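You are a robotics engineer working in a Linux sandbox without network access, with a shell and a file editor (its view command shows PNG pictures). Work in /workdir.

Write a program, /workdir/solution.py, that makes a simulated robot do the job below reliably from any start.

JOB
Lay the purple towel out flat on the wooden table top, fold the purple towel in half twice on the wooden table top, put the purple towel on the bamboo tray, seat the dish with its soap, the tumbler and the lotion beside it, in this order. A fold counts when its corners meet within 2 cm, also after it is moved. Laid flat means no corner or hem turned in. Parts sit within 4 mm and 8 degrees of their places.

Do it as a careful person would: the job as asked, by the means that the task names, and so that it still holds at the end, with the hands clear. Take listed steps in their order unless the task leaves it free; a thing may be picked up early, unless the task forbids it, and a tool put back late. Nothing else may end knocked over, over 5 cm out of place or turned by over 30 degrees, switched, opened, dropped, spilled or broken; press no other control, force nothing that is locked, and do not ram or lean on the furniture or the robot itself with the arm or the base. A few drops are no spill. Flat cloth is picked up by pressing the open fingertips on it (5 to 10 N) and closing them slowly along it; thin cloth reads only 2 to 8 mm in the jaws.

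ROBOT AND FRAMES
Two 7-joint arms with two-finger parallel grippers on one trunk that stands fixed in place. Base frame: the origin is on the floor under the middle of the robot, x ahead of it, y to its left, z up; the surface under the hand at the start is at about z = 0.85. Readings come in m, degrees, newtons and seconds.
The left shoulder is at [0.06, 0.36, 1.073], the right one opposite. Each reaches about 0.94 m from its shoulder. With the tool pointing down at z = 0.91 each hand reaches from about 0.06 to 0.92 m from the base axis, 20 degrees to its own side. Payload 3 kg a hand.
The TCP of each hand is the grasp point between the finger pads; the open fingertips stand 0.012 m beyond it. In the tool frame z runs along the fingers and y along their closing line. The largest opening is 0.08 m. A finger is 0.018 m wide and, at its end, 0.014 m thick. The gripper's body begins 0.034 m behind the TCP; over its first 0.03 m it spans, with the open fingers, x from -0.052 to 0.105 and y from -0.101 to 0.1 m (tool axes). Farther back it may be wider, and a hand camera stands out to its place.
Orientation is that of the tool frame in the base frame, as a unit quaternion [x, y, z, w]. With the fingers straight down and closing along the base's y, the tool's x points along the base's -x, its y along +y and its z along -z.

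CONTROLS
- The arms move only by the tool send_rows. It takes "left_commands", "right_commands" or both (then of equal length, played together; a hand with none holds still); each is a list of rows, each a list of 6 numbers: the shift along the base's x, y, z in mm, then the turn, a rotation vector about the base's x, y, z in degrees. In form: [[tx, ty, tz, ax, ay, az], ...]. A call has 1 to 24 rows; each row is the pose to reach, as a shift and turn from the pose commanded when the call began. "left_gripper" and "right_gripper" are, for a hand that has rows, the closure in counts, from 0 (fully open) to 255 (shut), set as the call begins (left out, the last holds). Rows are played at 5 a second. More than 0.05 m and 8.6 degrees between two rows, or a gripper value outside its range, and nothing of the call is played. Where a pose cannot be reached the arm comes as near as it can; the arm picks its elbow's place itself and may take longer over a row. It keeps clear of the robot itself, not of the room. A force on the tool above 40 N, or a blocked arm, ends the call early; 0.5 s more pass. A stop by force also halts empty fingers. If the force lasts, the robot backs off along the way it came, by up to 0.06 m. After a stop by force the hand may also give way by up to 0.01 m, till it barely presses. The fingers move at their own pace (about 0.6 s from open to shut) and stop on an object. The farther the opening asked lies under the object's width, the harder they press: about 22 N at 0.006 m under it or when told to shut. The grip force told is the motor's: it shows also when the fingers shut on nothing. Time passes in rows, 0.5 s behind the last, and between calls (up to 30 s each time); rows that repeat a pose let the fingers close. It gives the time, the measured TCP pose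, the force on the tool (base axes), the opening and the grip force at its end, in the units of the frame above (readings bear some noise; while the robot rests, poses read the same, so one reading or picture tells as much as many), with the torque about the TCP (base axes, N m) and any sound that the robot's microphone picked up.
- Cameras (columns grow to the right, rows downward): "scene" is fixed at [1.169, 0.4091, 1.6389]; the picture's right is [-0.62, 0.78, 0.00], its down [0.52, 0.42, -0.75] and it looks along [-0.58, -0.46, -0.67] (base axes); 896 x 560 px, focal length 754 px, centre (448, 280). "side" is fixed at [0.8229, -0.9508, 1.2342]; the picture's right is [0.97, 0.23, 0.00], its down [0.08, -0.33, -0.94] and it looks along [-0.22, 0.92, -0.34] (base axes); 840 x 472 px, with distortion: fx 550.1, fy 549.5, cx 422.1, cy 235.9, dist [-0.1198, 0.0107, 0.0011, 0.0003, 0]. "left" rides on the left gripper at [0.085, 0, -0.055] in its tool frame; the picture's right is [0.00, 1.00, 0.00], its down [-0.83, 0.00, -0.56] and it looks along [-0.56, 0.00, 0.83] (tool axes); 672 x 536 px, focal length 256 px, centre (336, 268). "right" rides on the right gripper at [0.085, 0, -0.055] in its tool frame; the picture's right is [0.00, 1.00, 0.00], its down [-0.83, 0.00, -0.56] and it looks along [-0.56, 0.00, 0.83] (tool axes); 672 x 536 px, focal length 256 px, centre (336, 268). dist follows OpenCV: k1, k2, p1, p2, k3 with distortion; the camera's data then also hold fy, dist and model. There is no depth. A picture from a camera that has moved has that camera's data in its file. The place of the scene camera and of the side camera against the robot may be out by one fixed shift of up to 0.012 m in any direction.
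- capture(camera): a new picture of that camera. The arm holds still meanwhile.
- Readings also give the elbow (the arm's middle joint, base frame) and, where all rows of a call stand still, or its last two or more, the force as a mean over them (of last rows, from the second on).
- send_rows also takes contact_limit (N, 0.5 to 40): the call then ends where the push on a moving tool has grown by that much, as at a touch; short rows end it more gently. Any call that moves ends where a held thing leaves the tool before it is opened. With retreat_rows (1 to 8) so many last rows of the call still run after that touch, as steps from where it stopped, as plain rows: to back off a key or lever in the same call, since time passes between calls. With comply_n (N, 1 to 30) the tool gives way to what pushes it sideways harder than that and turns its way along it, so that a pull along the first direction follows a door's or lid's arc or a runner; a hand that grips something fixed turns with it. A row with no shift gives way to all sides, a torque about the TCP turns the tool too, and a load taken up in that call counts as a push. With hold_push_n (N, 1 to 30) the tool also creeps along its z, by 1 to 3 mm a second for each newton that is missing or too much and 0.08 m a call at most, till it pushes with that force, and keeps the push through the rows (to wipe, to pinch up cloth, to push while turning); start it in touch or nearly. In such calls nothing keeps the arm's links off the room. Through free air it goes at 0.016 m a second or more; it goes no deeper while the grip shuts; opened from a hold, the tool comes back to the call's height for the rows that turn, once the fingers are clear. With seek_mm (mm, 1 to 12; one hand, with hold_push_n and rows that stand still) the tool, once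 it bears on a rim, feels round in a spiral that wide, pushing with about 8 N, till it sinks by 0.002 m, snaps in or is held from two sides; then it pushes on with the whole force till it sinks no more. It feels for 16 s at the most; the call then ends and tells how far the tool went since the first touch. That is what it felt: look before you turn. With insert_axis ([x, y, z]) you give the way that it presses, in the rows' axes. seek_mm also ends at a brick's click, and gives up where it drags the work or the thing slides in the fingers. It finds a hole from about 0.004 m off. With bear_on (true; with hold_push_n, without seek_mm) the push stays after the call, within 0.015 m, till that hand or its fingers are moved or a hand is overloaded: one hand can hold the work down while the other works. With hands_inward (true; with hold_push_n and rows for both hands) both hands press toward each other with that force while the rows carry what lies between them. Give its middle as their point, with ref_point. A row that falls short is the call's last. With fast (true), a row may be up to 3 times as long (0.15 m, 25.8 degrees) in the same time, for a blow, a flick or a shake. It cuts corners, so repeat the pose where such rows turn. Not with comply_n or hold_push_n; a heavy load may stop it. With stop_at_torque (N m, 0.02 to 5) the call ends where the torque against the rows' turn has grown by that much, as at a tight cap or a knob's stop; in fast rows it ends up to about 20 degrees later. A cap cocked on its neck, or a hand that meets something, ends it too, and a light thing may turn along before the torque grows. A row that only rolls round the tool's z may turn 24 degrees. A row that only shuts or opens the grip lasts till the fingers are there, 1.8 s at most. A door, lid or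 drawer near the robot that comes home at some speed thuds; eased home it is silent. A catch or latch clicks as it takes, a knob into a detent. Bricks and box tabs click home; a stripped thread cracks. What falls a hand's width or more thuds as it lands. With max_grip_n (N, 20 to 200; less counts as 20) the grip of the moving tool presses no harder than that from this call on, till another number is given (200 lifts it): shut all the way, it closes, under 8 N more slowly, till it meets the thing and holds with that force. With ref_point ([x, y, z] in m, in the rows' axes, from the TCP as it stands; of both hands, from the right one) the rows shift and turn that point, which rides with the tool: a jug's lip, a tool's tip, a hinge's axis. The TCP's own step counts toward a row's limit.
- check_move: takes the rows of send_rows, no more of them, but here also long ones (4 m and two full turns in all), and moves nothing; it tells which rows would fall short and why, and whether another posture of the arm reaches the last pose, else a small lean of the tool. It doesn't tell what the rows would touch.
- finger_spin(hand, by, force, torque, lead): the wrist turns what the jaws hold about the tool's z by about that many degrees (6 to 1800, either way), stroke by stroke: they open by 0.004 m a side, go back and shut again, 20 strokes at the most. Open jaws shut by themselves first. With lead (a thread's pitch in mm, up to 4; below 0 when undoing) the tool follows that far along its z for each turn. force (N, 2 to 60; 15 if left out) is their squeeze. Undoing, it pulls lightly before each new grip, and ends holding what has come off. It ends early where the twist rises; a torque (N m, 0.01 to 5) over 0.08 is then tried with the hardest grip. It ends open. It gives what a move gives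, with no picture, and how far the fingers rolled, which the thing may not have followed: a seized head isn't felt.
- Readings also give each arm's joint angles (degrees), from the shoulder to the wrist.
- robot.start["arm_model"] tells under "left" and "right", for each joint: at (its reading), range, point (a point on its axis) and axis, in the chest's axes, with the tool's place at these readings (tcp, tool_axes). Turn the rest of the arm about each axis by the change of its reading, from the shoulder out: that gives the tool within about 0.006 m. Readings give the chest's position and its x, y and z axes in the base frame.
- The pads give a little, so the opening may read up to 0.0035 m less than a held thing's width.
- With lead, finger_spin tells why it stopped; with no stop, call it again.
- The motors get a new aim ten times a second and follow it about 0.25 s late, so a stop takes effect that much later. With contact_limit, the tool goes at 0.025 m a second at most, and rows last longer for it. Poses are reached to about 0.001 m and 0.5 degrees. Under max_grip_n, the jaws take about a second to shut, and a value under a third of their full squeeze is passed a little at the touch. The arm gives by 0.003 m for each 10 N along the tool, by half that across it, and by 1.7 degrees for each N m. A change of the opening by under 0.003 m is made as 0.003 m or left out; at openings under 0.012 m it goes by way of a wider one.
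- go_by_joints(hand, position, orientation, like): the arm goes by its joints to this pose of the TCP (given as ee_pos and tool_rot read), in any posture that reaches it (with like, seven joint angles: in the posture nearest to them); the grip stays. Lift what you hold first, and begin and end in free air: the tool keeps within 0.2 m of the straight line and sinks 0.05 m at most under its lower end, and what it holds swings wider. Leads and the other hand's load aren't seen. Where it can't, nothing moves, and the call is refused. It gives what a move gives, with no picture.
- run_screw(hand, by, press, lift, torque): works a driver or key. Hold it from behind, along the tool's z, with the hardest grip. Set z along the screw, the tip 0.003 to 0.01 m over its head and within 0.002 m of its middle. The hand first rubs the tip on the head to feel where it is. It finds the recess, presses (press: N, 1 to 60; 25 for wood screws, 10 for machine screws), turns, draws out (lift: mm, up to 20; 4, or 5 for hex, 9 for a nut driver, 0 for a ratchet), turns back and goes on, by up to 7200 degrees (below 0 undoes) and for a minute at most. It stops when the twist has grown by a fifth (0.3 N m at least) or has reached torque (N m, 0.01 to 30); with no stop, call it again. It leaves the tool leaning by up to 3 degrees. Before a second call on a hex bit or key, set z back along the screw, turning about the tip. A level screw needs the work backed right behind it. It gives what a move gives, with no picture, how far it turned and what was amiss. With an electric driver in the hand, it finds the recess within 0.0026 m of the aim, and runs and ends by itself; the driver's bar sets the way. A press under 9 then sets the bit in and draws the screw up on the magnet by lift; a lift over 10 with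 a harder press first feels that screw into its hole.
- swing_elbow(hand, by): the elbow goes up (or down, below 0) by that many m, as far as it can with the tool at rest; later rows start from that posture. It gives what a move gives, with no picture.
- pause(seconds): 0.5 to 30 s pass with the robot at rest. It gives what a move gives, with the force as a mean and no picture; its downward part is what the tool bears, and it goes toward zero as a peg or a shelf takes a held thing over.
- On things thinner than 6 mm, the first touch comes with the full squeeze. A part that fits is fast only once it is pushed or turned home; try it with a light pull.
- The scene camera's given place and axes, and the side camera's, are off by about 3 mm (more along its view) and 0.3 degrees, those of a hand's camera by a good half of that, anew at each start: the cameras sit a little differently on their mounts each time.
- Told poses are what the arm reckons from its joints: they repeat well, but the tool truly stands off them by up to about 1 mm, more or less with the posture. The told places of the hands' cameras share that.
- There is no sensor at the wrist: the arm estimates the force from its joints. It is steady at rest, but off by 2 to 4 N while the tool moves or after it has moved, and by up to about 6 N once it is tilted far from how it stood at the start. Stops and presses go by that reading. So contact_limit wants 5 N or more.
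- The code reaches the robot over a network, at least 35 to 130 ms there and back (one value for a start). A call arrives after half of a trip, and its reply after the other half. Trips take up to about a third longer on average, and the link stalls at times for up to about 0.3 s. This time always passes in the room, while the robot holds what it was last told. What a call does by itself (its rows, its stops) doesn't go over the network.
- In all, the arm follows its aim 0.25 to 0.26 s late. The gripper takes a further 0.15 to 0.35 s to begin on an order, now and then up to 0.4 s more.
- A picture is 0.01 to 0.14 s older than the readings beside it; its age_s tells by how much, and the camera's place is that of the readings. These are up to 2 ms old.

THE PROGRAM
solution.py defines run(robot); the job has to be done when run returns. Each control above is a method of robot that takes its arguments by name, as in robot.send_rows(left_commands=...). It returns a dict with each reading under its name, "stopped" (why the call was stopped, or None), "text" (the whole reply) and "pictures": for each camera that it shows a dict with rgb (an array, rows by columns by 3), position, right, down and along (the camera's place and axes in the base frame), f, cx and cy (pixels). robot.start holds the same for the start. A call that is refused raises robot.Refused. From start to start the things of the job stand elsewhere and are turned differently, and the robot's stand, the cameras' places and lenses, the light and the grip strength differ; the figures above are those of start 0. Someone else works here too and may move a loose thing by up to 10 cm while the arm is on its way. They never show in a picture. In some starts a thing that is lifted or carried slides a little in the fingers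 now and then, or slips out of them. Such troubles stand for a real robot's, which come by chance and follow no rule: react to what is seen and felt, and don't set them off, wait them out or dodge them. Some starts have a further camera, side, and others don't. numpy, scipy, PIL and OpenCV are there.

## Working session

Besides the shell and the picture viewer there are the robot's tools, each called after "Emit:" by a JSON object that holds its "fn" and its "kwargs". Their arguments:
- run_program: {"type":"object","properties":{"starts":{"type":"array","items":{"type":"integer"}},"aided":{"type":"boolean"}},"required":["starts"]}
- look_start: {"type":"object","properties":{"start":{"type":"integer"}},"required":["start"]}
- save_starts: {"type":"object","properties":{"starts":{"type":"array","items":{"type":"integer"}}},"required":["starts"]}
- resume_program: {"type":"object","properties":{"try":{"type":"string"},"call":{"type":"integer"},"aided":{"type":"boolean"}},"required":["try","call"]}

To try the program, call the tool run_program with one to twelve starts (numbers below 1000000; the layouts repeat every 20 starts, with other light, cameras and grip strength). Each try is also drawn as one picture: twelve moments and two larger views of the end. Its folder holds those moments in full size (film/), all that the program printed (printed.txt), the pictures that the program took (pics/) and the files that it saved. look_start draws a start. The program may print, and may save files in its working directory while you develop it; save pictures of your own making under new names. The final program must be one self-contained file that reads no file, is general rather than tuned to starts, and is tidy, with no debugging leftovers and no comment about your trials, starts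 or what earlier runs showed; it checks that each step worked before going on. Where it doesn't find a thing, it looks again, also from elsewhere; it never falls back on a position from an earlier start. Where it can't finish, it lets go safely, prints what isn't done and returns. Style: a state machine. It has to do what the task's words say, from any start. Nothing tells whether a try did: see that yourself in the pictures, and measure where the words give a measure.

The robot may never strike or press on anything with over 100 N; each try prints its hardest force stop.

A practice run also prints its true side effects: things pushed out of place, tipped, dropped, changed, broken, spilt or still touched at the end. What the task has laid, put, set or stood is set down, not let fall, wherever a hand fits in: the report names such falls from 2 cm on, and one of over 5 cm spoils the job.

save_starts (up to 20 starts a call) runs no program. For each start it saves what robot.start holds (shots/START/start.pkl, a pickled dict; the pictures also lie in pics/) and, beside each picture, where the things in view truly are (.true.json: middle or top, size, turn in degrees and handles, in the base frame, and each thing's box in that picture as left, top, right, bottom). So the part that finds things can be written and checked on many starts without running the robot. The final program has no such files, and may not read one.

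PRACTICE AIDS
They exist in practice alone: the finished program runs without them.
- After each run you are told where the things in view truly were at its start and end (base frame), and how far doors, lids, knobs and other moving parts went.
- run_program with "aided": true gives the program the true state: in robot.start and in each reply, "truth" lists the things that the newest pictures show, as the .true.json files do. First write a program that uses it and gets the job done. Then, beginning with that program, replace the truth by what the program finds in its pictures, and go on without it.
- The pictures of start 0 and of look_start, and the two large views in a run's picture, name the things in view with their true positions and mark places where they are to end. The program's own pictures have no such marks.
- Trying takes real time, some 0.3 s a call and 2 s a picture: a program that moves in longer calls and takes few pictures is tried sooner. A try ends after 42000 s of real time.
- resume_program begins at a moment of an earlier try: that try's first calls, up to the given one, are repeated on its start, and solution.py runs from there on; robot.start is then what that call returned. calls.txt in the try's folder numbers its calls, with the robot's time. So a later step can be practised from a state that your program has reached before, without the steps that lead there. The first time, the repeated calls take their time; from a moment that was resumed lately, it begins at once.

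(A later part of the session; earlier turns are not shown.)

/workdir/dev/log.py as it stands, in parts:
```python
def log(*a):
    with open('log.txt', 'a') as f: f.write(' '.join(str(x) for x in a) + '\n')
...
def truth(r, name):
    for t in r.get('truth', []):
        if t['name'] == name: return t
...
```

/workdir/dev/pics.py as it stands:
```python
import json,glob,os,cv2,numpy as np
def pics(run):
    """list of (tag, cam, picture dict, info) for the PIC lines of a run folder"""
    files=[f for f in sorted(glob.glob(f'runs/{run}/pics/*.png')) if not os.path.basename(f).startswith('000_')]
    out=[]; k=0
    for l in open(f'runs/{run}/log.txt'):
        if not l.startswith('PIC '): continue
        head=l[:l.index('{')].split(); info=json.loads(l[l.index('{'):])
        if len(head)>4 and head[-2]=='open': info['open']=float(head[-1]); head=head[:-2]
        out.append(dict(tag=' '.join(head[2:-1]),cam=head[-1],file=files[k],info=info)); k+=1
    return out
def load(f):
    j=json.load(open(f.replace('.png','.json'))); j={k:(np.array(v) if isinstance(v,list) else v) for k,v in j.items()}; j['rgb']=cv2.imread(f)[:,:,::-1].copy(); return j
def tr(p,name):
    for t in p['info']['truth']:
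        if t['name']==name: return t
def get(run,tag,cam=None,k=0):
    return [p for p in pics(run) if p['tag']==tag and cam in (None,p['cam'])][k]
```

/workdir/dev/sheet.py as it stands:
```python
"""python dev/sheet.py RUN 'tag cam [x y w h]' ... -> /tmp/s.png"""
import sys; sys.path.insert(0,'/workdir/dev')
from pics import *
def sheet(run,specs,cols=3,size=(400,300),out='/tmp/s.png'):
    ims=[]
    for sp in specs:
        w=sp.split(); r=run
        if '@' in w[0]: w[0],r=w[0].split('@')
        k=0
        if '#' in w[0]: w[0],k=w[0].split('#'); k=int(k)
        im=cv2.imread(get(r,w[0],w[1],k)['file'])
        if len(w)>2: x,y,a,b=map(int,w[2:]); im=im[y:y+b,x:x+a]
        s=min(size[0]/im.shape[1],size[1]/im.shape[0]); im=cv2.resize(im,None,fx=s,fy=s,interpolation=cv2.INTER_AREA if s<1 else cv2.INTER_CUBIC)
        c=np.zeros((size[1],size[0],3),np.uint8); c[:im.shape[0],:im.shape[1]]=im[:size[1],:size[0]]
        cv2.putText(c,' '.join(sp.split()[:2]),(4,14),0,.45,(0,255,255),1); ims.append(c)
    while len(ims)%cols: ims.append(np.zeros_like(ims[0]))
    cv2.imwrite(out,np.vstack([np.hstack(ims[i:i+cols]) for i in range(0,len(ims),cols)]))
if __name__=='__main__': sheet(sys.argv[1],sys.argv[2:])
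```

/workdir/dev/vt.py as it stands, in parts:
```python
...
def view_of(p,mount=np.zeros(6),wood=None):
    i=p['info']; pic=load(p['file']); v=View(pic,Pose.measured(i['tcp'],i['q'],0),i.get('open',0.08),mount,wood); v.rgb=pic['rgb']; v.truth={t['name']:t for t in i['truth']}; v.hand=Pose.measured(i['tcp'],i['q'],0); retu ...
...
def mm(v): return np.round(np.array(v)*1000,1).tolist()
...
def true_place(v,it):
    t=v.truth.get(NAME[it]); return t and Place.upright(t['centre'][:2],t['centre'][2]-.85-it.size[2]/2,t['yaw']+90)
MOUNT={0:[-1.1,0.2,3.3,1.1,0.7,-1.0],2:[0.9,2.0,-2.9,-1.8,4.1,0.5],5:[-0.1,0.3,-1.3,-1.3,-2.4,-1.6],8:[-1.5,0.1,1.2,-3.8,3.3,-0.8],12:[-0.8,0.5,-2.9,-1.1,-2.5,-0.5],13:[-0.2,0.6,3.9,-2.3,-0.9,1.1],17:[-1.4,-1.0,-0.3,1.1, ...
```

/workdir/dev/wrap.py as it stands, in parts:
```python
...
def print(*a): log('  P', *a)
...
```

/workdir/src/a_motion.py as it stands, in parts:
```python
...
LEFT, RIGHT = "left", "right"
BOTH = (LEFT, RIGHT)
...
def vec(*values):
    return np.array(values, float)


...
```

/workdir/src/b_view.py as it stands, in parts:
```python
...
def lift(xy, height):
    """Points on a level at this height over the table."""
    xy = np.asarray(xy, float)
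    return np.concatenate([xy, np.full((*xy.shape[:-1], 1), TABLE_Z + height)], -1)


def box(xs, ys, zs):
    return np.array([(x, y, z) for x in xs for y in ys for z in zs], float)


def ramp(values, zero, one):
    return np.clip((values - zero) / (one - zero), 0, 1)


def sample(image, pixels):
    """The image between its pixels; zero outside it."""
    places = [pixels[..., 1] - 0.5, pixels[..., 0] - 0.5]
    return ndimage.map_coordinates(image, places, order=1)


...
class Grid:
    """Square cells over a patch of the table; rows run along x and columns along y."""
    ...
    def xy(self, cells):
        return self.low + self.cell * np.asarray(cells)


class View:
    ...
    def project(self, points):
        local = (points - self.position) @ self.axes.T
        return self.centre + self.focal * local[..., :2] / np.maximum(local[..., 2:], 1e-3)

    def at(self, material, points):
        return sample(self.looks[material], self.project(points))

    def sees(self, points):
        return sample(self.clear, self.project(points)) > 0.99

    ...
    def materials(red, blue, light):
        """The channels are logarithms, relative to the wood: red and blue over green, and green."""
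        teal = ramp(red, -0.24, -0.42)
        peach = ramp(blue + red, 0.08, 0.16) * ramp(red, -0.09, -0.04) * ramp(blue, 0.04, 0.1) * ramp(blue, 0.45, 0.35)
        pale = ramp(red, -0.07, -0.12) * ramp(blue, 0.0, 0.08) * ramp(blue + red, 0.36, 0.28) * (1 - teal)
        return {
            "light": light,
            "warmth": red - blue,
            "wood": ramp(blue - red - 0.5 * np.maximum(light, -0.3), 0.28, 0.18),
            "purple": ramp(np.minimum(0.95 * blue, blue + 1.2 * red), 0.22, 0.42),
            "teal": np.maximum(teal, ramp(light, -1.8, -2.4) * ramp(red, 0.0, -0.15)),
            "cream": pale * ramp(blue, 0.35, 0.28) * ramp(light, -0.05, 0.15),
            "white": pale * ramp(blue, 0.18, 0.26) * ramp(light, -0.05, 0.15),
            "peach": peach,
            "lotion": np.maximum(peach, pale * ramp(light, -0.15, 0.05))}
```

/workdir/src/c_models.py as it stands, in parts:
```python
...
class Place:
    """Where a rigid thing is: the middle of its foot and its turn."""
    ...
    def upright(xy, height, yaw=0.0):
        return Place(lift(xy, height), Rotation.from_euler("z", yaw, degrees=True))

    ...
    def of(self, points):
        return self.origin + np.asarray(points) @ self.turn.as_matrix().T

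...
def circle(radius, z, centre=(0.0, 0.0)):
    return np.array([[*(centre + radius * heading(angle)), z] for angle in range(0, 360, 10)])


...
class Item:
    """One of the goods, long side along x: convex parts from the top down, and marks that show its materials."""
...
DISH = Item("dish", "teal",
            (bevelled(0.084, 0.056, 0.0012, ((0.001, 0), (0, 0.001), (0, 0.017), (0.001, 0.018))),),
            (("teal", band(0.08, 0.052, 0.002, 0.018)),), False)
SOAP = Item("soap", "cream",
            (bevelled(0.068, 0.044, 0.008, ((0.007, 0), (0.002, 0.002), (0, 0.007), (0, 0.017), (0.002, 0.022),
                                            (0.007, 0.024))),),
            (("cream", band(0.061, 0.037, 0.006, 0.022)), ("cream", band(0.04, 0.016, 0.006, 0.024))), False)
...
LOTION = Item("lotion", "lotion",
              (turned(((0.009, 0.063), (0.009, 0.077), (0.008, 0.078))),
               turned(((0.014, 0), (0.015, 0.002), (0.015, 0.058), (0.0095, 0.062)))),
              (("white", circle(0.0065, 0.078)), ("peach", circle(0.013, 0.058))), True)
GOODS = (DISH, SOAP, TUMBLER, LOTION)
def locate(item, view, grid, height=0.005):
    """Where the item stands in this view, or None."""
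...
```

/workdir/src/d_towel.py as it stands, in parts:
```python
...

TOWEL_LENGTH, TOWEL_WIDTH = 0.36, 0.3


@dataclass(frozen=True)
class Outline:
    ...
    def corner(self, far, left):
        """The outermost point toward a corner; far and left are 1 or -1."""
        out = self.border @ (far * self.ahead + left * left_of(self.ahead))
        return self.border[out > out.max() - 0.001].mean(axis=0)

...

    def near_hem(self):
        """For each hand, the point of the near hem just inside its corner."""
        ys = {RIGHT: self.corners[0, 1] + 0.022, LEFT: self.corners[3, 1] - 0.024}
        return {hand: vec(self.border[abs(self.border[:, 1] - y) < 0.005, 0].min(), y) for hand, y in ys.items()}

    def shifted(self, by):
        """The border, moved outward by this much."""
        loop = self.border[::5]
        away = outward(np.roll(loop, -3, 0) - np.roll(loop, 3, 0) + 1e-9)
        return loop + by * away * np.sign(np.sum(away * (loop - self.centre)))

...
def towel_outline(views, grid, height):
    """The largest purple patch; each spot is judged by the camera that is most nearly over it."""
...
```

```bash
cd /workdir && cat > dev/t_col.py <<'E'
from vt import *
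from multiprocessing import Pool
def one(run):
    P=pics(run); out=[]
    R=[p for p in P if p['cam']=='right']
    if not R: return out
    wood=view_of(R[0]).wood
    s=int(run.split('start')[1])
    for k,p in enumerate(R):
        m=np.array(p['info'].get('mount') or np.array(MOUNT.get(s,[0]*6))/1000)
        if run.startswith('025') and not p['tag'].startswith('seat'): continue
        v=view_of(p,m,wood); c=np.log(v.colour+4); ch=np.array([c[...,0]-c[...,1],c[...,2]-c[...,1],c[...,1]])-wood[:,None,None]
        def add(name,pts):
            if v.sees(pts).all() and np.linalg.norm(pts.mean(0)-v.position)<.4: out.append((run,k,name,*[np.median(sample(x,v.project(pts))) for x in ch]))
        tp=true_place(v,SOAP)
        if tp and tp.height<.02: add('soap',tp.of(SOAP.marks[1][1]))
        tp=true_place(v,LOTION)
        if tp and tp.height<.02: add('cap',tp.of(circle(.004,.078))); add('peach',tp.of(circle(.013,.058)))
        t=v.truth.get('bamboo guest tray')
        if t:
            T=Place.upright(t['centre'][:2],0,0)
            add('bamboo',T.of(box(np.linspace(-.11,.11,9),(-.065,-.15),(.006,))))
            add('wall',T.of(box(np.linspace(-.11,.11,9),(-.055,-.162),(.026,))))
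            add('table',T.of(box(np.linspace(-.15,.11,9),(-.19,),(.0,))))
        tp=true_place(v,DISH)
        if tp and t and tp.xy[0]<t['centre'][0]-.15: add('gtray',lift(tp.xy+np.array([[0.04,-0.05],[-.04,-.05],[0,-.05],[0,.045]]),.005))
    return out
if __name__=='__main__':
    runs=[d.split('/')[-1] for a in sys.argv[1:] for d in glob.glob(f'runs/{a}_*')]
    res=sum(Pool(2).map(one,runs),[]); pickle.dump(res,open('/tmp/c.pkl','wb'))
    for nm in ('soap','cap','peach','bamboo','wall','table','gtray'):
        a=np.array([r[3:] for r in res if r[2]==nm]); print(nm,len(a),*['%s %s'%(n,np.percentile(a[:,i],[5,25,50,75,95]).round(2)) for i,n in enumerate('rbl')])
    for run in runs:
        a=np.array([r[3:] for r in res if r[2]=='soap' and r[0]==run]); b=np.array([r[3:] for r in res if r[2]=='cap' and r[0]==run]); print(run,np.median(a,0).round(2),np.median(b,0).round(2))
E
python dev/t_col.py 025 010
```

```text
soap 201 r [-0.15 -0.13 -0.11 -0.11 -0.09] b [0.05 0.14 0.18 0.2  0.26] l [-0.01  0.25  0.32  0.45  0.55]
cap 141 r [-0.19 -0.17 -0.15 -0.14 -0.09] b [0.23 0.31 0.33 0.35 0.37] l [-0.1   0.24  0.34  0.48  0.62]
peach 135 r [-0.04 -0.02 -0.    0.02  0.06] b [0.12 0.16 0.2  0.22 0.24] l [-0.03  0.08  0.14  0.26  0.35]
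bamboo 133 r [0.06 0.12 0.14 0.18 0.23] b [-0.47 -0.3  -0.24 -0.19 -0.14] l [-1.14 -0.69 -0.51 -0.37 -0.18]
wall 81 r [-0.41 -0.05 -0.04 -0.02  0.  ] b [-0.09 -0.07 -0.02 -0.    0.23] l [-0.14  0.1   0.16  0.31  0.4 ]
table 69 r [-0.01  0.01  0.03  0.05  0.08] b [-0.06 -0.03  0.02  0.03  0.06] l [-0.15 -0.05  0.02  0.13  0.21]
gtray 60 r [-0.18 -0.14 -0.13 -0.12 -0.1 ] b [0.27 0.29 0.3  0.33 0.36] l [-0.8  -0.59 -0.52 -0.37 -0.17]
025_start12 [-0.1   0.08  0.52] [-0.15  0.3   0.61]
025_start10 [-0.14  0.17  0.5 ] [-0.19  0.38  0.64]
025_start6 [-0.13  0.21  0.28] [-0.17  0.36  0.31]
025_start13 [-0.11  0.19  0.31] [-0.14  0.33  0.33]
025_start0 [-0.11  0.14  0.48] [-0.15  0.33  0.57]
010_start5 [-0.13  0.19  0.34] [-0.16  0.34  0.38]
010_start13 [-0.11  0.2   0.23] [-0.14  0.32  0.27]
010_start18 [-0.15  0.2   0.28] [-0.19  0.37  0.27]
010_start2 [-0.11  0.21  0.19] [-0.14  0.35  0.19]
010_start17 [-0.12  0.19  0.27] [-0.16  0.33  0.26]
010_start12 [-0.1   0.11  0.49] [-0.15  0.31  0.49]
010_start0 [-0.11  0.15  0.5 ] [-0.15  0.32  0.52]
010_start8 [-0.15  0.15  0.39] [-0.19  0.36  0.41]
```

```bash
cd /workdir && sed -i 's/pale = ramp(red, -0.07, -0.12) \* ramp(blue, 0.0, 0.08)/pale = ramp(red, -0.055, -0.09) * ramp(blue, 0.0, 0.05)/; s/"cream": pale \* ramp(blue, 0.35, 0.28) \* ramp(light, -0.05, 0.15)/"cream": pale * ramp(blue, 0.35, 0.28) * ramp(light, -0.15, 0.05)/; s/"white": pale \* ramp(blue, 0.18, 0.26) \* ramp(light, -0.05, 0.15)/"white": pale * ramp(blue, 0.2, 0.27) * ramp(light, -0.15, 0.05)/' src/b_view.py && python dev/t_wood.py 025 010 && python - <<'E'
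import pickle
res=pickle.load(open('/tmp/w.pkl','rb'))
for r in res:
    if r[0].startswith('025') and (r[7]<.3 or r[8]<.55): print(r[:4],['%.2f'%x for x in r[4:]])
E
```

```text
dish 109
   own like p2,p10,p50 [0.52 0.65 0.83] met [0.56 0.66 0.95] err p50,p90,p98 [1.2 5.3 8.4]
   fixed like p2,p10,p50 [0.51 0.62 0.82] met [0.59 0.68 0.94] err p50,p90,p98 [1.2 5.6 8.4]
soap 186
   own like p2,p10,p50 [0.   0.09 1.  ] met [0.23 0.51 0.97] err p50,p90,p98 [0.8 2.1 4.2]
   fixed like p2,p10,p50 [0.01 0.2  0.99] met [0.18 0.5  0.96] err p50,p90,p98 [0.8 2.3 4.4]
tumbler 140
   own like p2,p10,p50 [0.41 0.52 0.88] met [0.13 0.59 0.89] err p50,p90,p98 [0.8 2.  3.3]
   fixed like p2,p10,p50 [0.38 0.5  0.85] met [0.14 0.54 0.88] err p50,p90,p98 [0.8 1.8 2.9]
lotion 140
   own like p2,p10,p50 [0.06 0.18 0.65] met [0.09 0.26 0.86] err p50,p90,p98 [0.9 1.6 2.1]
   fixed like p2,p10,p50 [0.06 0.18 0.7 ] met [0.08 0.26 0.79] err p50,p90,p98 [0.9 1.7 2.2]
('025_start12', 39, 'seat_dish', 'soap') ['1.00', '0.92', '2.25', '0.69', '0.39', '3.31']
('025_start12', 44, 'seat_soap', 'soap') ['0.01', '0.99', '1.29', '0.05', '1.00', '1.28']
('025_start12', 46, 'seat_soap', 'soap') ['0.00', '0.99', '1.17', '0.06', '1.00', '1.16']
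('025_start12', 47, 'seat_soap', 'soap') ['1.00', '0.90', '1.36', '0.64', '0.55', '1.73']
('025_start12', 48, 'seat_soap', 'soap') ['0.16', '1.00', '1.18', '0.26', '0.99', '1.17']
('025_start12', 50, 'seat_soap', 'soap') ['0.01', '1.00', '1.38', '0.08', '1.00', '1.40']
('025_start0', 45, 'seat_soap', 'soap') ['0.62', '0.99', '0.85', '0.68', '0.50', '2.93']
```

```bash
cd /workdir && python - <<'E'
import pickle,numpy as np
res=pickle.load(open('/tmp/c.pkl','rb'))
for r in res:
    if r[0] in('025_start12','025_start10') and r[2]=='soap' and r[1]>25: print(r[:3],np.round(r[3:],2))
E
python dev/sheet.py 025_start12 'seat_soap#0 right' 'seat_soap#1 right' 'seat_dish#1 right'
```

```text
('025_start12', 39, 'soap') [-0.1   0.08  0.54]
('025_start12', 43, 'soap') [-0.1   0.08  0.52]
('025_start12', 44, 'soap') [-0.08 -0.    0.44]
('025_start12', 45, 'soap') [-0.1   0.08  0.54]
('025_start12', 46, 'soap') [-0.08  0.    0.41]
('025_start12', 47, 'soap') [-0.1   0.08  0.65]
('025_start12', 48, 'soap') [-0.09  0.04  0.53]
('025_start12', 49, 'soap') [-0.1   0.08  0.52]
('025_start12', 50, 'soap') [-0.08  0.    0.48]
('025_start10', 26, 'soap') [-0.14  0.17  0.5 ]
('025_start10', 27, 'soap') [-0.11  0.06  0.33]
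('025_start10', 28, 'soap') [-0.14  0.17  0.58]
('025_start10', 29, 'soap') [-0.11  0.07  0.32]
```

View /tmp/s.png

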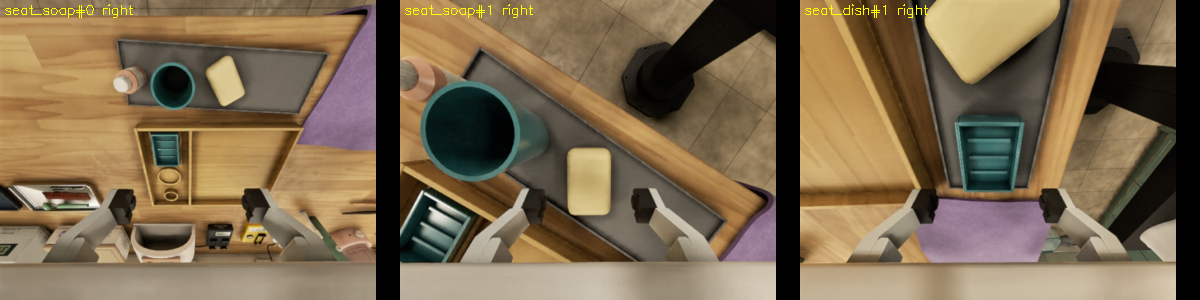

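```bash
cd /workdir && python - <<'E'
s=open('src/b_view.py').read()
old=s[s.index('        teal = ramp('):]
new='''        teal = ramp(red, -0.24, -0.42)
        peach = (ramp(blue + red, 0.08, 0.16) * ramp(red, -0.09, -0.04)
                 * ramp(blue, 0.04, 0.1) * ramp(blue, 0.45, 0.35))
        pale = ramp(red, -0.05, -0.08) * ramp(light, -0.15, 0.05) * ramp(blue + red, 0.36, 0.28) * (1 - teal)
        return {
            "light": light,
            "warmth": red - blue,
            "wood": ramp(blue - red - 0.5 * np.maximum(light, -0.3), 0.28, 0.18),
            "purple": ramp(np.minimum(0.95 * blue, blue + 1.2 * red), 0.22, 0.42),
            "teal": np.maximum(teal, ramp(light, -1.8, -2.4) * ramp(red, 0.0, -0.15)),
            "cream": pale * ramp(blue - red + 0.25 * light, 0.1, 0.17) * ramp(blue, 0.35, 0.28),
            "white": pale * ramp(blue, 0.2, 0.27),
            "peach": peach,
            "lotion": np.maximum(peach, pale * ramp(blue, 0.04, 0.12))}
'''
open('src/b_view.py','w').write(s.replace(old,new))
E
python dev/t_wood.py 025 010 && python - <<'E'
import pickle
res=pickle.load(open('/tmp/w.pkl','rb'))
for r in res:
    if r[0].startswith('025') and (r[7]<.3 or r[8]<.55): print(r[:4],['%.2f'%x for x in r[4:]])
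E
cat > dev/t_loc.py <<'E'
from vt import *
from multiprocessing import Pool
def one(run):
    P=pics(run); out=[]
    R=[p for p in P if p['cam']=='right']
    wood=view_of(R[0]).wood
    s=int(run.split('start')[1])
    for k,p in enumerate(R):
        i=p['info']
        if i['tcp'][2]<1.05 or i['tcp'][1]>-0.15: continue
        m=np.array(i.get('mount') or np.array(MOUNT.get(s,[0]*6))/1000)
        v=view_of(p,m,wood); t=v.truth.get('bamboo guest tray')
        if not t: continue
        e=t['centre'][0]-.29; ty=t['centre'][1]
        grid=Grid(vec(e,ty-.35),vec(e+.42,ty+.3),.003)
        for it in GOODS:
            tp=true_place(v,it)
            if not tp or tp.height>.02 or not v.sees(tp.of(it.marks[0][1])).all(): continue
            pl=locate(it,v,grid)
            out.append((run,k,it.name,np.linalg.norm(pl.xy-tp.xy)*1000 if pl else 999,i['tcp'][2]))
    return out
if __name__=='__main__':
    runs=[d.split('/')[-1] for a in sys.argv[1:] for d in glob.glob(f'runs/{a}_*')]
    res=sum(Pool(2).map(one,runs),[])
    for it in GOODS:
        a=np.array([r[3] for r in res if r[2]==it.name]); print(it.name,len(a),np.percentile(a,[50,90,98]).round(1),'bad',[(r[0][:3]+r[0][9:],r[1],round(r[3]),round(r[4],2)) for r in res if r[2]==it.name and r[3]>6])
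E
time python dev/t_loc.py 025 010 023
```

```text
dish 109
   own like p2,p10,p50 [0.52 0.65 0.83] met [0.56 0.66 0.95] err p50,p90,p98 [1.2 5.3 8.4]
   fixed like p2,p10,p50 [0.51 0.62 0.82] met [0.59 0.68 0.94] err p50,p90,p98 [1.2 5.6 8.4]
soap 186
   own like p2,p10,p50 [0.05 0.25 1.  ] met [0.24 0.51 0.95] err p50,p90,p98 [0.8 2.4 4.4]
   fixed like p2,p10,p50 [0.03 0.36 1.  ] met [0.17 0.5  0.92] err p50,p90,p98 [0.9 3.2 4.3]
tumbler 140
   own like p2,p10,p50 [0.41 0.52 0.88] met [0.13 0.59 0.89] err p50,p90,p98 [0.8 2.  3.3]
   fixed like p2,p10,p50 [0.38 0.5  0.85] met [0.14 0.54 0.88] err p50,p90,p98 [0.8 1.8 2.9]
lotion 140
   own like p2,p10,p50 [0.06 0.18 0.65] met [0.09 0.27 0.86] err p50,p90,p98 [0.9 1.6 2.1]
   fixed like p2,p10,p50 [0.06 0.18 0.7 ] met [0.09 0.27 0.8 ] err p50,p90,p98 [0.9 1.7 2.2]
('025_start12', 48, 'seat_soap', 'soap') ['0.66', '0.57', '1.70', '0.66', '0.54', '1.71']
dish 92 [  2.3 147.3 999. ] bad [('0256', 45, 999, 1.07), ('0256', 49, 163, 1.07), ('02513', 34, 999, 1.07), ('02513', 38, 166, 1.07), ('0250', 48, 999, 1.07), ('0250', 53, 165, 1.07), ('0105', 26, 999, 1.05), ('01018', 26, 999, 1.05), ('01017', 10, 6, 1.05), ('01017', 18, 999, 1.05), ('0100', 26, 999, 1.05)]
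soap 89 [ 1.7  4.4 15.5] bad [('0256', 49, 13, 1.07), ('02513', 34, 13, 1.07), ('02513', 38, 13, 1.07), ('0250', 48, 16, 1.07), ('0250', 53, 15, 1.07), ('01017', 18, 19, 1.05), ('0238', 0, 6, 1.17)]
tumbler 86 [1.1 2.6 3.9] bad [('02317', 0, 192, 1.17)]
lotion 91 [1.1 2.5 3.2] bad []
real	0m12.410s
user	0m23.076s
sys	0m0.707s
```

```bash
cd /workdir && sed -i 's/\* ramp(blue, 0.35, 0.28),/* ramp(blue - 0.3 * light, 0.27, 0.21),/' src/b_view.py && python dev/t_wood.py 025 010 | sed -n 4,6p && python - <<'E'
import pickle
res=pickle.load(open('/tmp/w.pkl','rb'))
for r in res:
    if r[0].startswith('025') and (r[7]<.5 or r[8]<.7): print(r[:4],['%.2f'%x for x in r[4:]])
E
python dev/t_loc.py 025 010 023 | sed -n 2p
cat > /tmp/t.py <<'E'
import sys; sys.path.insert(0,'/workdir/dev')
from vt import *
P=pics('025_start13')
wood={c:view_of([p for p in P if p['cam']==c][0]).wood for c in BOTH}
F=[p for p in P if p['tag']=='fold_once']
vs=[view_of(p,np.zeros(6),wood[p['cam']]) for p in F]
o=towel_outline(vs[2:4],Grid(vec(.3,-.3),vec(.9,.4),.001),.005)
ins=lift(o.shifted(-.012),.005)
for v in vs[4:6]:
    s=v.sees(ins); pu=v.at('purple',ins); print(s.sum(),(pu[s]>.5).mean(),mm(ins[s&(pu<.5)][::6,:2]))
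E
python /tmp/t.py
```

```text
soap 186
   own like p2,p10,p50 [0.01 0.29 1.  ] met [0.2  0.51 0.95] err p50,p90,p98 [0.8 2.5 4.1]
   fixed like p2,p10,p50 [0.02 0.36 1.  ] met [0.17 0.49 0.92] err p50,p90,p98 [0.8 3.1 4.2]
('025_start12', 39, 'seat_dish', 'soap') ['1.00', '0.92', '2.49', '0.98', '0.62', '2.86']
('025_start12', 44, 'seat_soap', 'soap') ['0.29', '0.86', '3.33', '0.42', '0.90', '3.17']
('025_start12', 44, 'seat_soap', 'tumbler') ['0.84', '0.65', '1.87', '0.85', '0.68', '1.87']
('025_start12', 46, 'seat_soap', 'soap') ['0.34', '0.71', '3.19', '0.47', '0.78', '3.08']
('025_start12', 46, 'seat_soap', 'tumbler') ['0.84', '0.67', '1.81', '0.85', '0.68', '1.81']
('025_start12', 47, 'seat_soap', 'soap') ['1.00', '0.90', '1.98', '0.98', '0.68', '3.04']
('025_start12', 47, 'seat_soap', 'lotion') ['0.70', '0.89', '0.87', '0.72', '0.69', '0.91']
('025_start12', 48, 'seat_soap', 'soap') ['0.68', '0.58', '1.63', '0.69', '0.54', '1.71']
('025_start12', 50, 'seat_soap', 'soap') ['0.30', '0.58', '4.32', '0.50', '0.66', '3.86']
('025_start6', 49, 'seat_lotion', 'tumbler') ['0.85', '0.60', '1.11', '0.85', '0.62', '0.94']
('025_start13', 31, 'seat_soap', 'soap') ['0.95', '0.71', '0.38', '1.00', '0.65', '0.59']
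('025_start13', 38, 'seat_lotion', 'tumbler') ['0.84', '0.59', '1.75', '0.84', '0.55', '1.71']
('025_start0', 45, 'seat_soap', 'soap') ['0.95', '1.00', '0.84', '0.88', '0.59', '3.83']
('025_start0', 53, 'seat_lotion', 'tumbler') ['0.79', '0.73', '2.80', '0.80', '0.60', '1.74']
soap 89 [ 1.7  4.4 15.5] bad [('0256', 49, 13, 1.07), ('02513', 34, 13, 1.07), ('02513', 38, 13, 1.07), ('0250', 48, 16, 1.07), ('0250', 53, 15, 1.07), ('01017', 18, 19, 1.05), ('0238', 0, 6, 1.17)]
155 1.0 []
148 0.9121621621621622 [[691.6, -60.0], [700.0, -41.4], [700.0, -10.6]]
```

```bash
cd /workdir && cat > /tmp/t.py <<'E'
import sys; sys.path.insert(0,'/workdir/dev')
from vt import *
ims=[]
for run,k in (('025_start12',44),('025_start12',48),('025_start12',47),('025_start0',45),('025_start13',31)):
    R=[p for p in pics(run) if p['cam']=='right']
    v=view_of(R[k],np.array(R[k]['info']['mount']),view_of(R[0]).wood); tp=true_place(v,SOAP)
    px=v.project(tp.of(SOAP.parts[0])); c=px.mean(0).astype(int); h=int(np.ptp(px,axis=0).max()*.75)
    cr=lambda a: cv2.resize(np.pad(a,[(h,h),(h,h)]+[(0,0)]*(a.ndim-2))[c[1]:c[1]+2*h,c[0]:c[0]+2*h],(220,220),interpolation=cv2.INTER_NEAREST)
    ims.append(np.vstack([cr(v.rgb[:,:,::-1]),cv2.cvtColor(cr((v.looks['cream']*255).astype(np.uint8)),cv2.COLOR_GRAY2BGR)]))
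cv2.imwrite('/tmp/s.png',np.hstack(ims))
E
python /tmp/t.py
```

```text
(no output)
```

View /tmp/s.png

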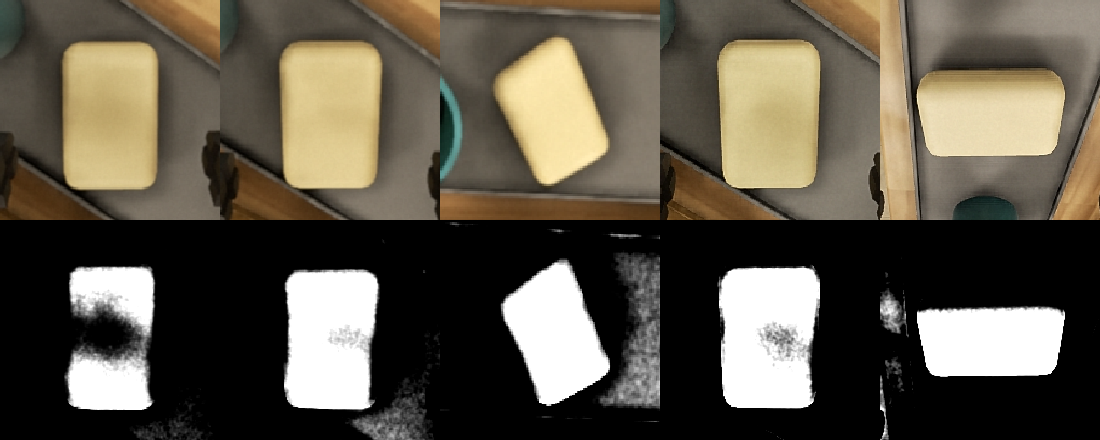

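```bash
cd /workdir && python - <<'E'
s=open('src/b_view.py').read()
s=s.replace('''            "white":''','''            "soap": (ramp(red + 0.42 * blue, 0.02, -0.02) * ramp(blue - 0.3 * np.maximum(light, 0), 0.24, 0.16)
                     * ramp(light, -1.0, -0.6) * (1 - teal)),
            "white":''')
open('src/b_view.py','w').write(s)
s=open('src/c_models.py').read()
s=s.replace('SOAP = Item("soap", "cream",','SOAP = Item("soap", "soap",')
open('src/c_models.py','w').write(s)
E
python dev/t_wood.py 025 010 | sed -n 4,6p && python - <<'E'
import pickle
res=pickle.load(open('/tmp/w.pkl','rb'))
for r in res:
    if r[0].startswith('025') and r[3]=='soap' and (r[7]<.5 or r[8]<.8): print(r[:4],['%.2f'%x for x in r[7:]])
E
python dev/t_loc.py 025 010 023 | sed -n 2p; sed -i "s/'cream'/'soap'/" /tmp/t.py; python /tmp/t.py
```

```text
soap 186
   own like p2,p10,p50 [0.01 0.24 1.  ] met [0.24 0.61 0.99] err p50,p90,p98 [0.7 1.7 4.6]
   fixed like p2,p10,p50 [0.02 0.34 0.99] met [0.22 0.58 0.99] err p50,p90,p98 [0.8 1.9 4.5]
('025_start12', 44, 'seat_soap', 'soap') ['0.36', '0.96', '0.58']
('025_start12', 46, 'seat_soap', 'soap') ['0.37', '0.97', '0.56']
('025_start12', 50, 'seat_soap', 'soap') ['0.41', '0.93', '0.53']
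('025_start6', 46, 'seat_tumbler', 'soap') ['0.69', '0.72', '1.98']
('025_start13', 35, 'seat_tumbler', 'soap') ['0.69', '0.72', '0.66']
('025_start0', 48, 'seat_tumbler', 'soap') ['0.89', '0.77', '1.14']
soap 89 [1.4 3.3 4.5] bad []
```

View /tmp/s.png

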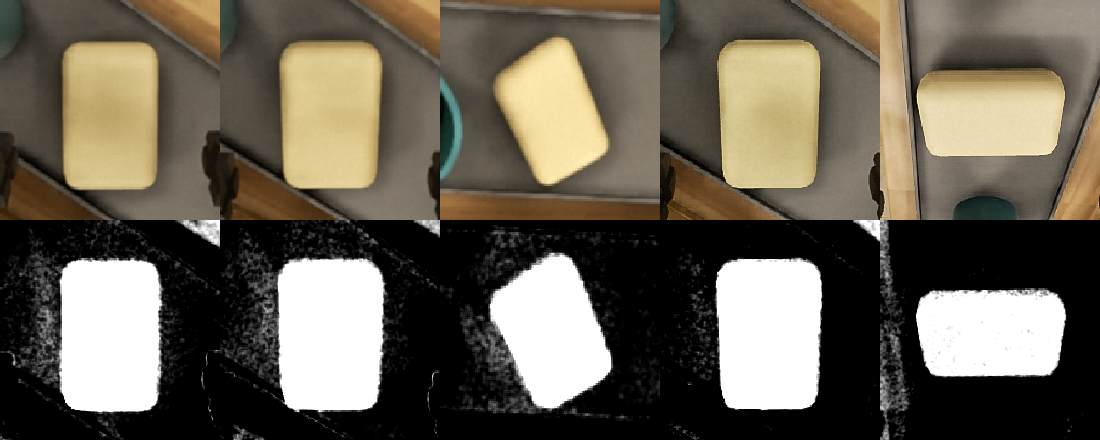

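```bash
cd /workdir && python - <<'E'
s=open('src/d_towel.py').read()
old=s[s.index('    def near_hem(self):'):s.index('    def shifted(self, by):')]
s=s.replace(old,'''    def hem(self, end):
        """For each hand, the point just inside its corner on the hem at the NEAR or FAR end."""
        ys = {RIGHT: self.corner(end, -1)[1] + 0.022, LEFT: self.corner(end, 1)[1] - 0.024}
        return {hand: vec(end * np.max(end * self.border[abs(self.border[:, 1] - y) < 0.005, 0]), y)
                for hand, y in ys.items()}

''')
s=s.replace('TOWEL_LENGTH, TOWEL_WIDTH = 0.36, 0.3\n','TOWEL_LENGTH, TOWEL_WIDTH = 0.36, 0.3\nNEAR, FAR = -1, 1\n')
open('src/d_towel.py','w').write(s)
E
cat > /tmp/t.py <<'E'
import sys; sys.path.insert(0,'/workdir/dev')
from vt import *
E={0:.525,6:.375,10:.425,12:.525,13:.375}
for s,e in E.items():
    P=pics(f'025_start{s}')
    wood={c:view_of([p for p in P if p['cam']==c][0]).wood for c in BOTH}
    n=0
    for a,b in zip(P,P[1:]):
        if a['tag']==b['tag'] and a['tag'] in('fold_once','fold_twice','check_flat','turn_strip') and a['cam']=='left' and b['cam']=='right' and a['info']['tcp'][2]>1.01 and a['info']['open']>.07 and n<5:
            vs=[view_of(p,np.array(p['info']['mount']),wood[p['cam']]) for p in (a,b)]
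            lay=2 if a['tag'] in('fold_twice','turn_strip') else 1
            o=towel_outline(vs,Grid(vec(e-.06,-.3),vec(e+.45,.45),.001),.005*lay); c=np.array(vs[0].truth['purple towel']['own_corners'])-[e,0,.85]
            n+=1 if s!=10 else 0
            print(s,a['tag'],'near',[round(1000*(p[0]-e)) for p in o.hem(NEAR).values()],'far',[round(1000*(p[0]-e)) for p in o.hem(FAR).values()],'true near',np.round(c[[0,3]][:,[0,2]]*1000).astype(int).tolist(),'far',np.round(c[[1,2],0]*1000))
E
python /tmp/t.py
```

```text
0 check_flat near [37, 38] far [382, 383] true near [[38, 3], [38, 3]] far [383. 386.]
0 fold_once near [-27, -16] far [334, 332] true near [[-22, -6], [-21, -10]] far [334. 334.]
0 fold_once near [-23, -15] far [332, 325] true near [[-21, -4], [-21, -20]] far [333. 326.]
0 fold_once near [-22, -13] far [331, 318] true near [[-22, -6], [-22, -25]] far [332. 319.]
0 fold_once near [-17, -12] far [328, 308] true near [[-23, -12], [-18, -37]] far [330. 309.]
6 check_flat near [36, 33] far [385, 380] true near [[36, 3], [34, 3]] far [388. 382.]
6 fold_once near [-19, -18] far [336, 335] true near [[-21, -4], [-19, -7]] far [336. 337.]
6 fold_once near [-20, -18] far [334, 332] true near [[-23, -6], [-21, -11]] far [334. 334.]
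6 fold_once near [-19, -15] far [332, 328] true near [[-24, -9], [-21, -18]] far [332. 329.]
6 fold_once near [-16, -14] far [328, 321] true near [[-23, -17], [-21, -25]] far [329. 322.]
10 check_flat near [34, 20] far [383, 371] true near [[35, 3], [18, 3]] far [386. 368.]
10 fold_once near [-19, -20] far [336, 337] true near [[-21, -4], [-21, -10]] far [336. 334.]
10 fold_once near [76, 71] far [262, 255] true near [[259, 11], [253, 15]] far [252. 250.]
10 turn_strip near [-16, -22] far [281, 296] true near [[-13, 9], [274, 14]] far [-17. 278.]
10 fold_twice near [-21, -22] far [275, 295] true near [[-22, 4], [268, 13]] far [-25. 272.]
12 check_flat near [42, 35] far [398, 388] true near [[42, 3], [35, 3]] far [398. 384.]
12 fold_once near [-19, -16] far [338, 340] true near [[-22, -4], [-20, -8]] far [337. 336.]
12 fold_once near [-20, -13] far [334, 333] true near [[-23, -9], [-21, -19]] far [334. 329.]
12 fold_once near [-17, -16] far [331, 326] true near [[-23, -15], [-21, -25]] far [331. 322.]
12 fold_once near [-9, -13] far [325, 320] true near [[-21, -24], [-19, -33]] far [325. 315.]
13 check_flat near [35, 35] far [383, 383] true near [[35, 3], [33, 3]] far [384. 382.]
13 fold_once near [-20, -19] far [334, 335] true near [[-23, -6], [-25, -9]] far [334. 332.]
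13 check_flat near [-17, -15] far [333, 334] true near [[-23, -6], [-25, -9]] far [334. 332.]
13 check_flat near [-7, -11] far [334, 334] true near [[-4, 3], [-11, 2]] far [334. 333.]
13 check_flat near [-17, -15] far [334, 334] true near [[-21, -4], [-24, -6]] far [334. 333.]
```

```bash
cd /workdir && python dev/sheet.py 025_start10 'fold_twice#1 left' 'fold_twice#1 right' 'fold_twice#2 left' 'fold_twice#2 right' 'fold_twice#3 left' 'fold_twice#3 right' && python - <<'E'
import sys; sys.path.insert(0,'dev')
from sheet import *
sheet('025_start10',['fold_twice#1 left 100 0 560 420','fold_twice#1 right 0 0 560 420','fold_twice#2 left 100 0 560 420','fold_twice#2 right 0 0 560 420','fold_twice#3 left 100 0 560 420','fold_twice#3 right 0 0 560 420'],cols=2,size=(560,420))
E
```

```text
(no output)
```

View /tmp/s.png

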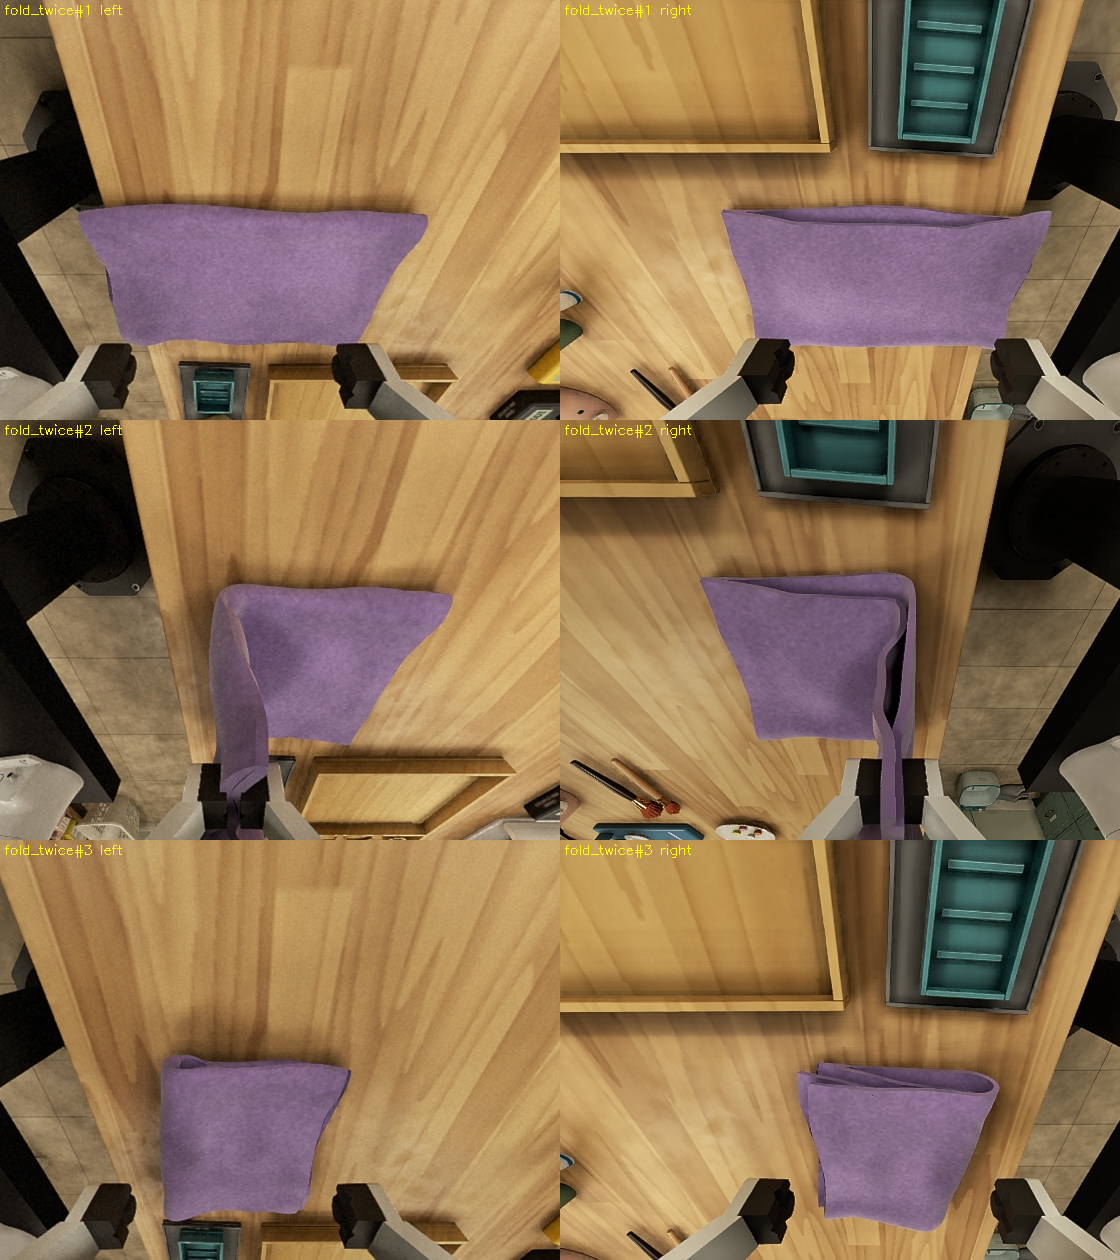

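```bash
cd /workdir && python - <<'E'
import sys; sys.path.insert(0,'dev')
from pics import *
for p in pics('025_start10')[28:]:
    t=tr(p,'purple towel')
    if t: print(p['tag'],np.round((np.array(t['own_corners'])[:,2]-.85)*1000,1),end=' | ')
print(json.dumps(t)[:900])
E
ls runs/025_start10; tail -5 runs/025_start10/calls.txt | cut -c1-200; cat runs/025_start10/printed.txt | tail -5 | cut -c1-300
```

```text
fold_twice [163. 164.   3.  14.] | fold_twice [13. 21.  3. 10.] | fold_twice [13. 21.  3. 10.] | swing_packet [13. 21.  3. 10.] | carry_towel [13. 21.  3. 10.] | carry_towel [13. 21.  3. 10.] | carry_towel [19. 27.  9. 16.] | seat_dish [19. 27.  9. 16.] | seat_dish [19. 27.  9. 16.] | seat_dish [19. 27.  9. 16.] | seat_dish [19. 27.  9. 16.] | seat_soap [19. 27.  9. 16.] | seat_soap [19. 27.  9. 16.] | seat_soap [19. 27.  9. 16.] | seat_soap [19. 27.  9. 16.] | seat_soap [19. 27.  9. 16.] | seat_soap [19. 27.  9. 16.] | seat_soap [19. 27.  9. 16.] | seat_soap [19. 27.  9. 16.] | {"name": "purple towel", "centre": [0.715, -0.226, 0.874], "corners": [[0.629, -0.282, 0.873], [0.793, -0.292, 0.864], [0.808, -0.169, 0.869], [0.644, -0.144, 0.864]], "top_z": 0.908, "own_corners": [[0.808, -0.169, 0.869], [0.804, -0.182, 0.877], [0.811, -0.184, 0.859], [0.812, -0.185, 0.866]], "lies_open": 0.22}
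calls.txt
film
film.png
log.txt
pics
printed.txt
solution.py
155 222.7 s capture
156 223.8 s send_rows
157 225.0 s send_rows
158 225.8 s send_rows
159 226.6 s send_rows
```

```bash
cd /workdir && ls runs/025_start10/film; python - <<'E'
import sys; sys.path.insert(0,'dev')
from sheet import *
for p in pics('025_start10')[28:36]:
    t=tr(p,'purple towel')
    if t: print(p['tag'],t['top_z'],t['lies_open'],end=' | ')
a=cv2.imread(get('025_start10','carry_towel','right',2)['file'])[100:420,130:540]
f=sorted(glob.glob('runs/025_start10/film/*'))
b=cv2.imread(f[-1]); print(b.shape,f[-3:])
b=cv2.resize(b,None,fx=320/b.shape[0],fy=320/b.shape[0],interpolation=cv2.INTER_AREA)
cv2.imwrite('/tmp/s.png',np.hstack([a,b]))
E
```

```text
00_0s.png
01_21s.png
02_37s.png
03_54s.png
04_70s.png
05_90s.png
06_106s.png
07_125s.png
08_148s.png
09_180s.png
10_202s.png
11_227s.png
fold_twice 1.014 0.28 | fold_twice 0.886 0.27 | fold_twice 0.886 0.27 | swing_packet 0.886 0.27 | carry_towel 0.885 0.27 | carry_towel 0.885 0.27 | carry_towel 0.908 0.22 | seat_dish 0.908 0.22 | (400, 640, 3) ['runs/025_start10/film/09_180s.png', 'runs/025_start10/film/10_202s.png', 'runs/025_start10/film/11_227s.png']
```

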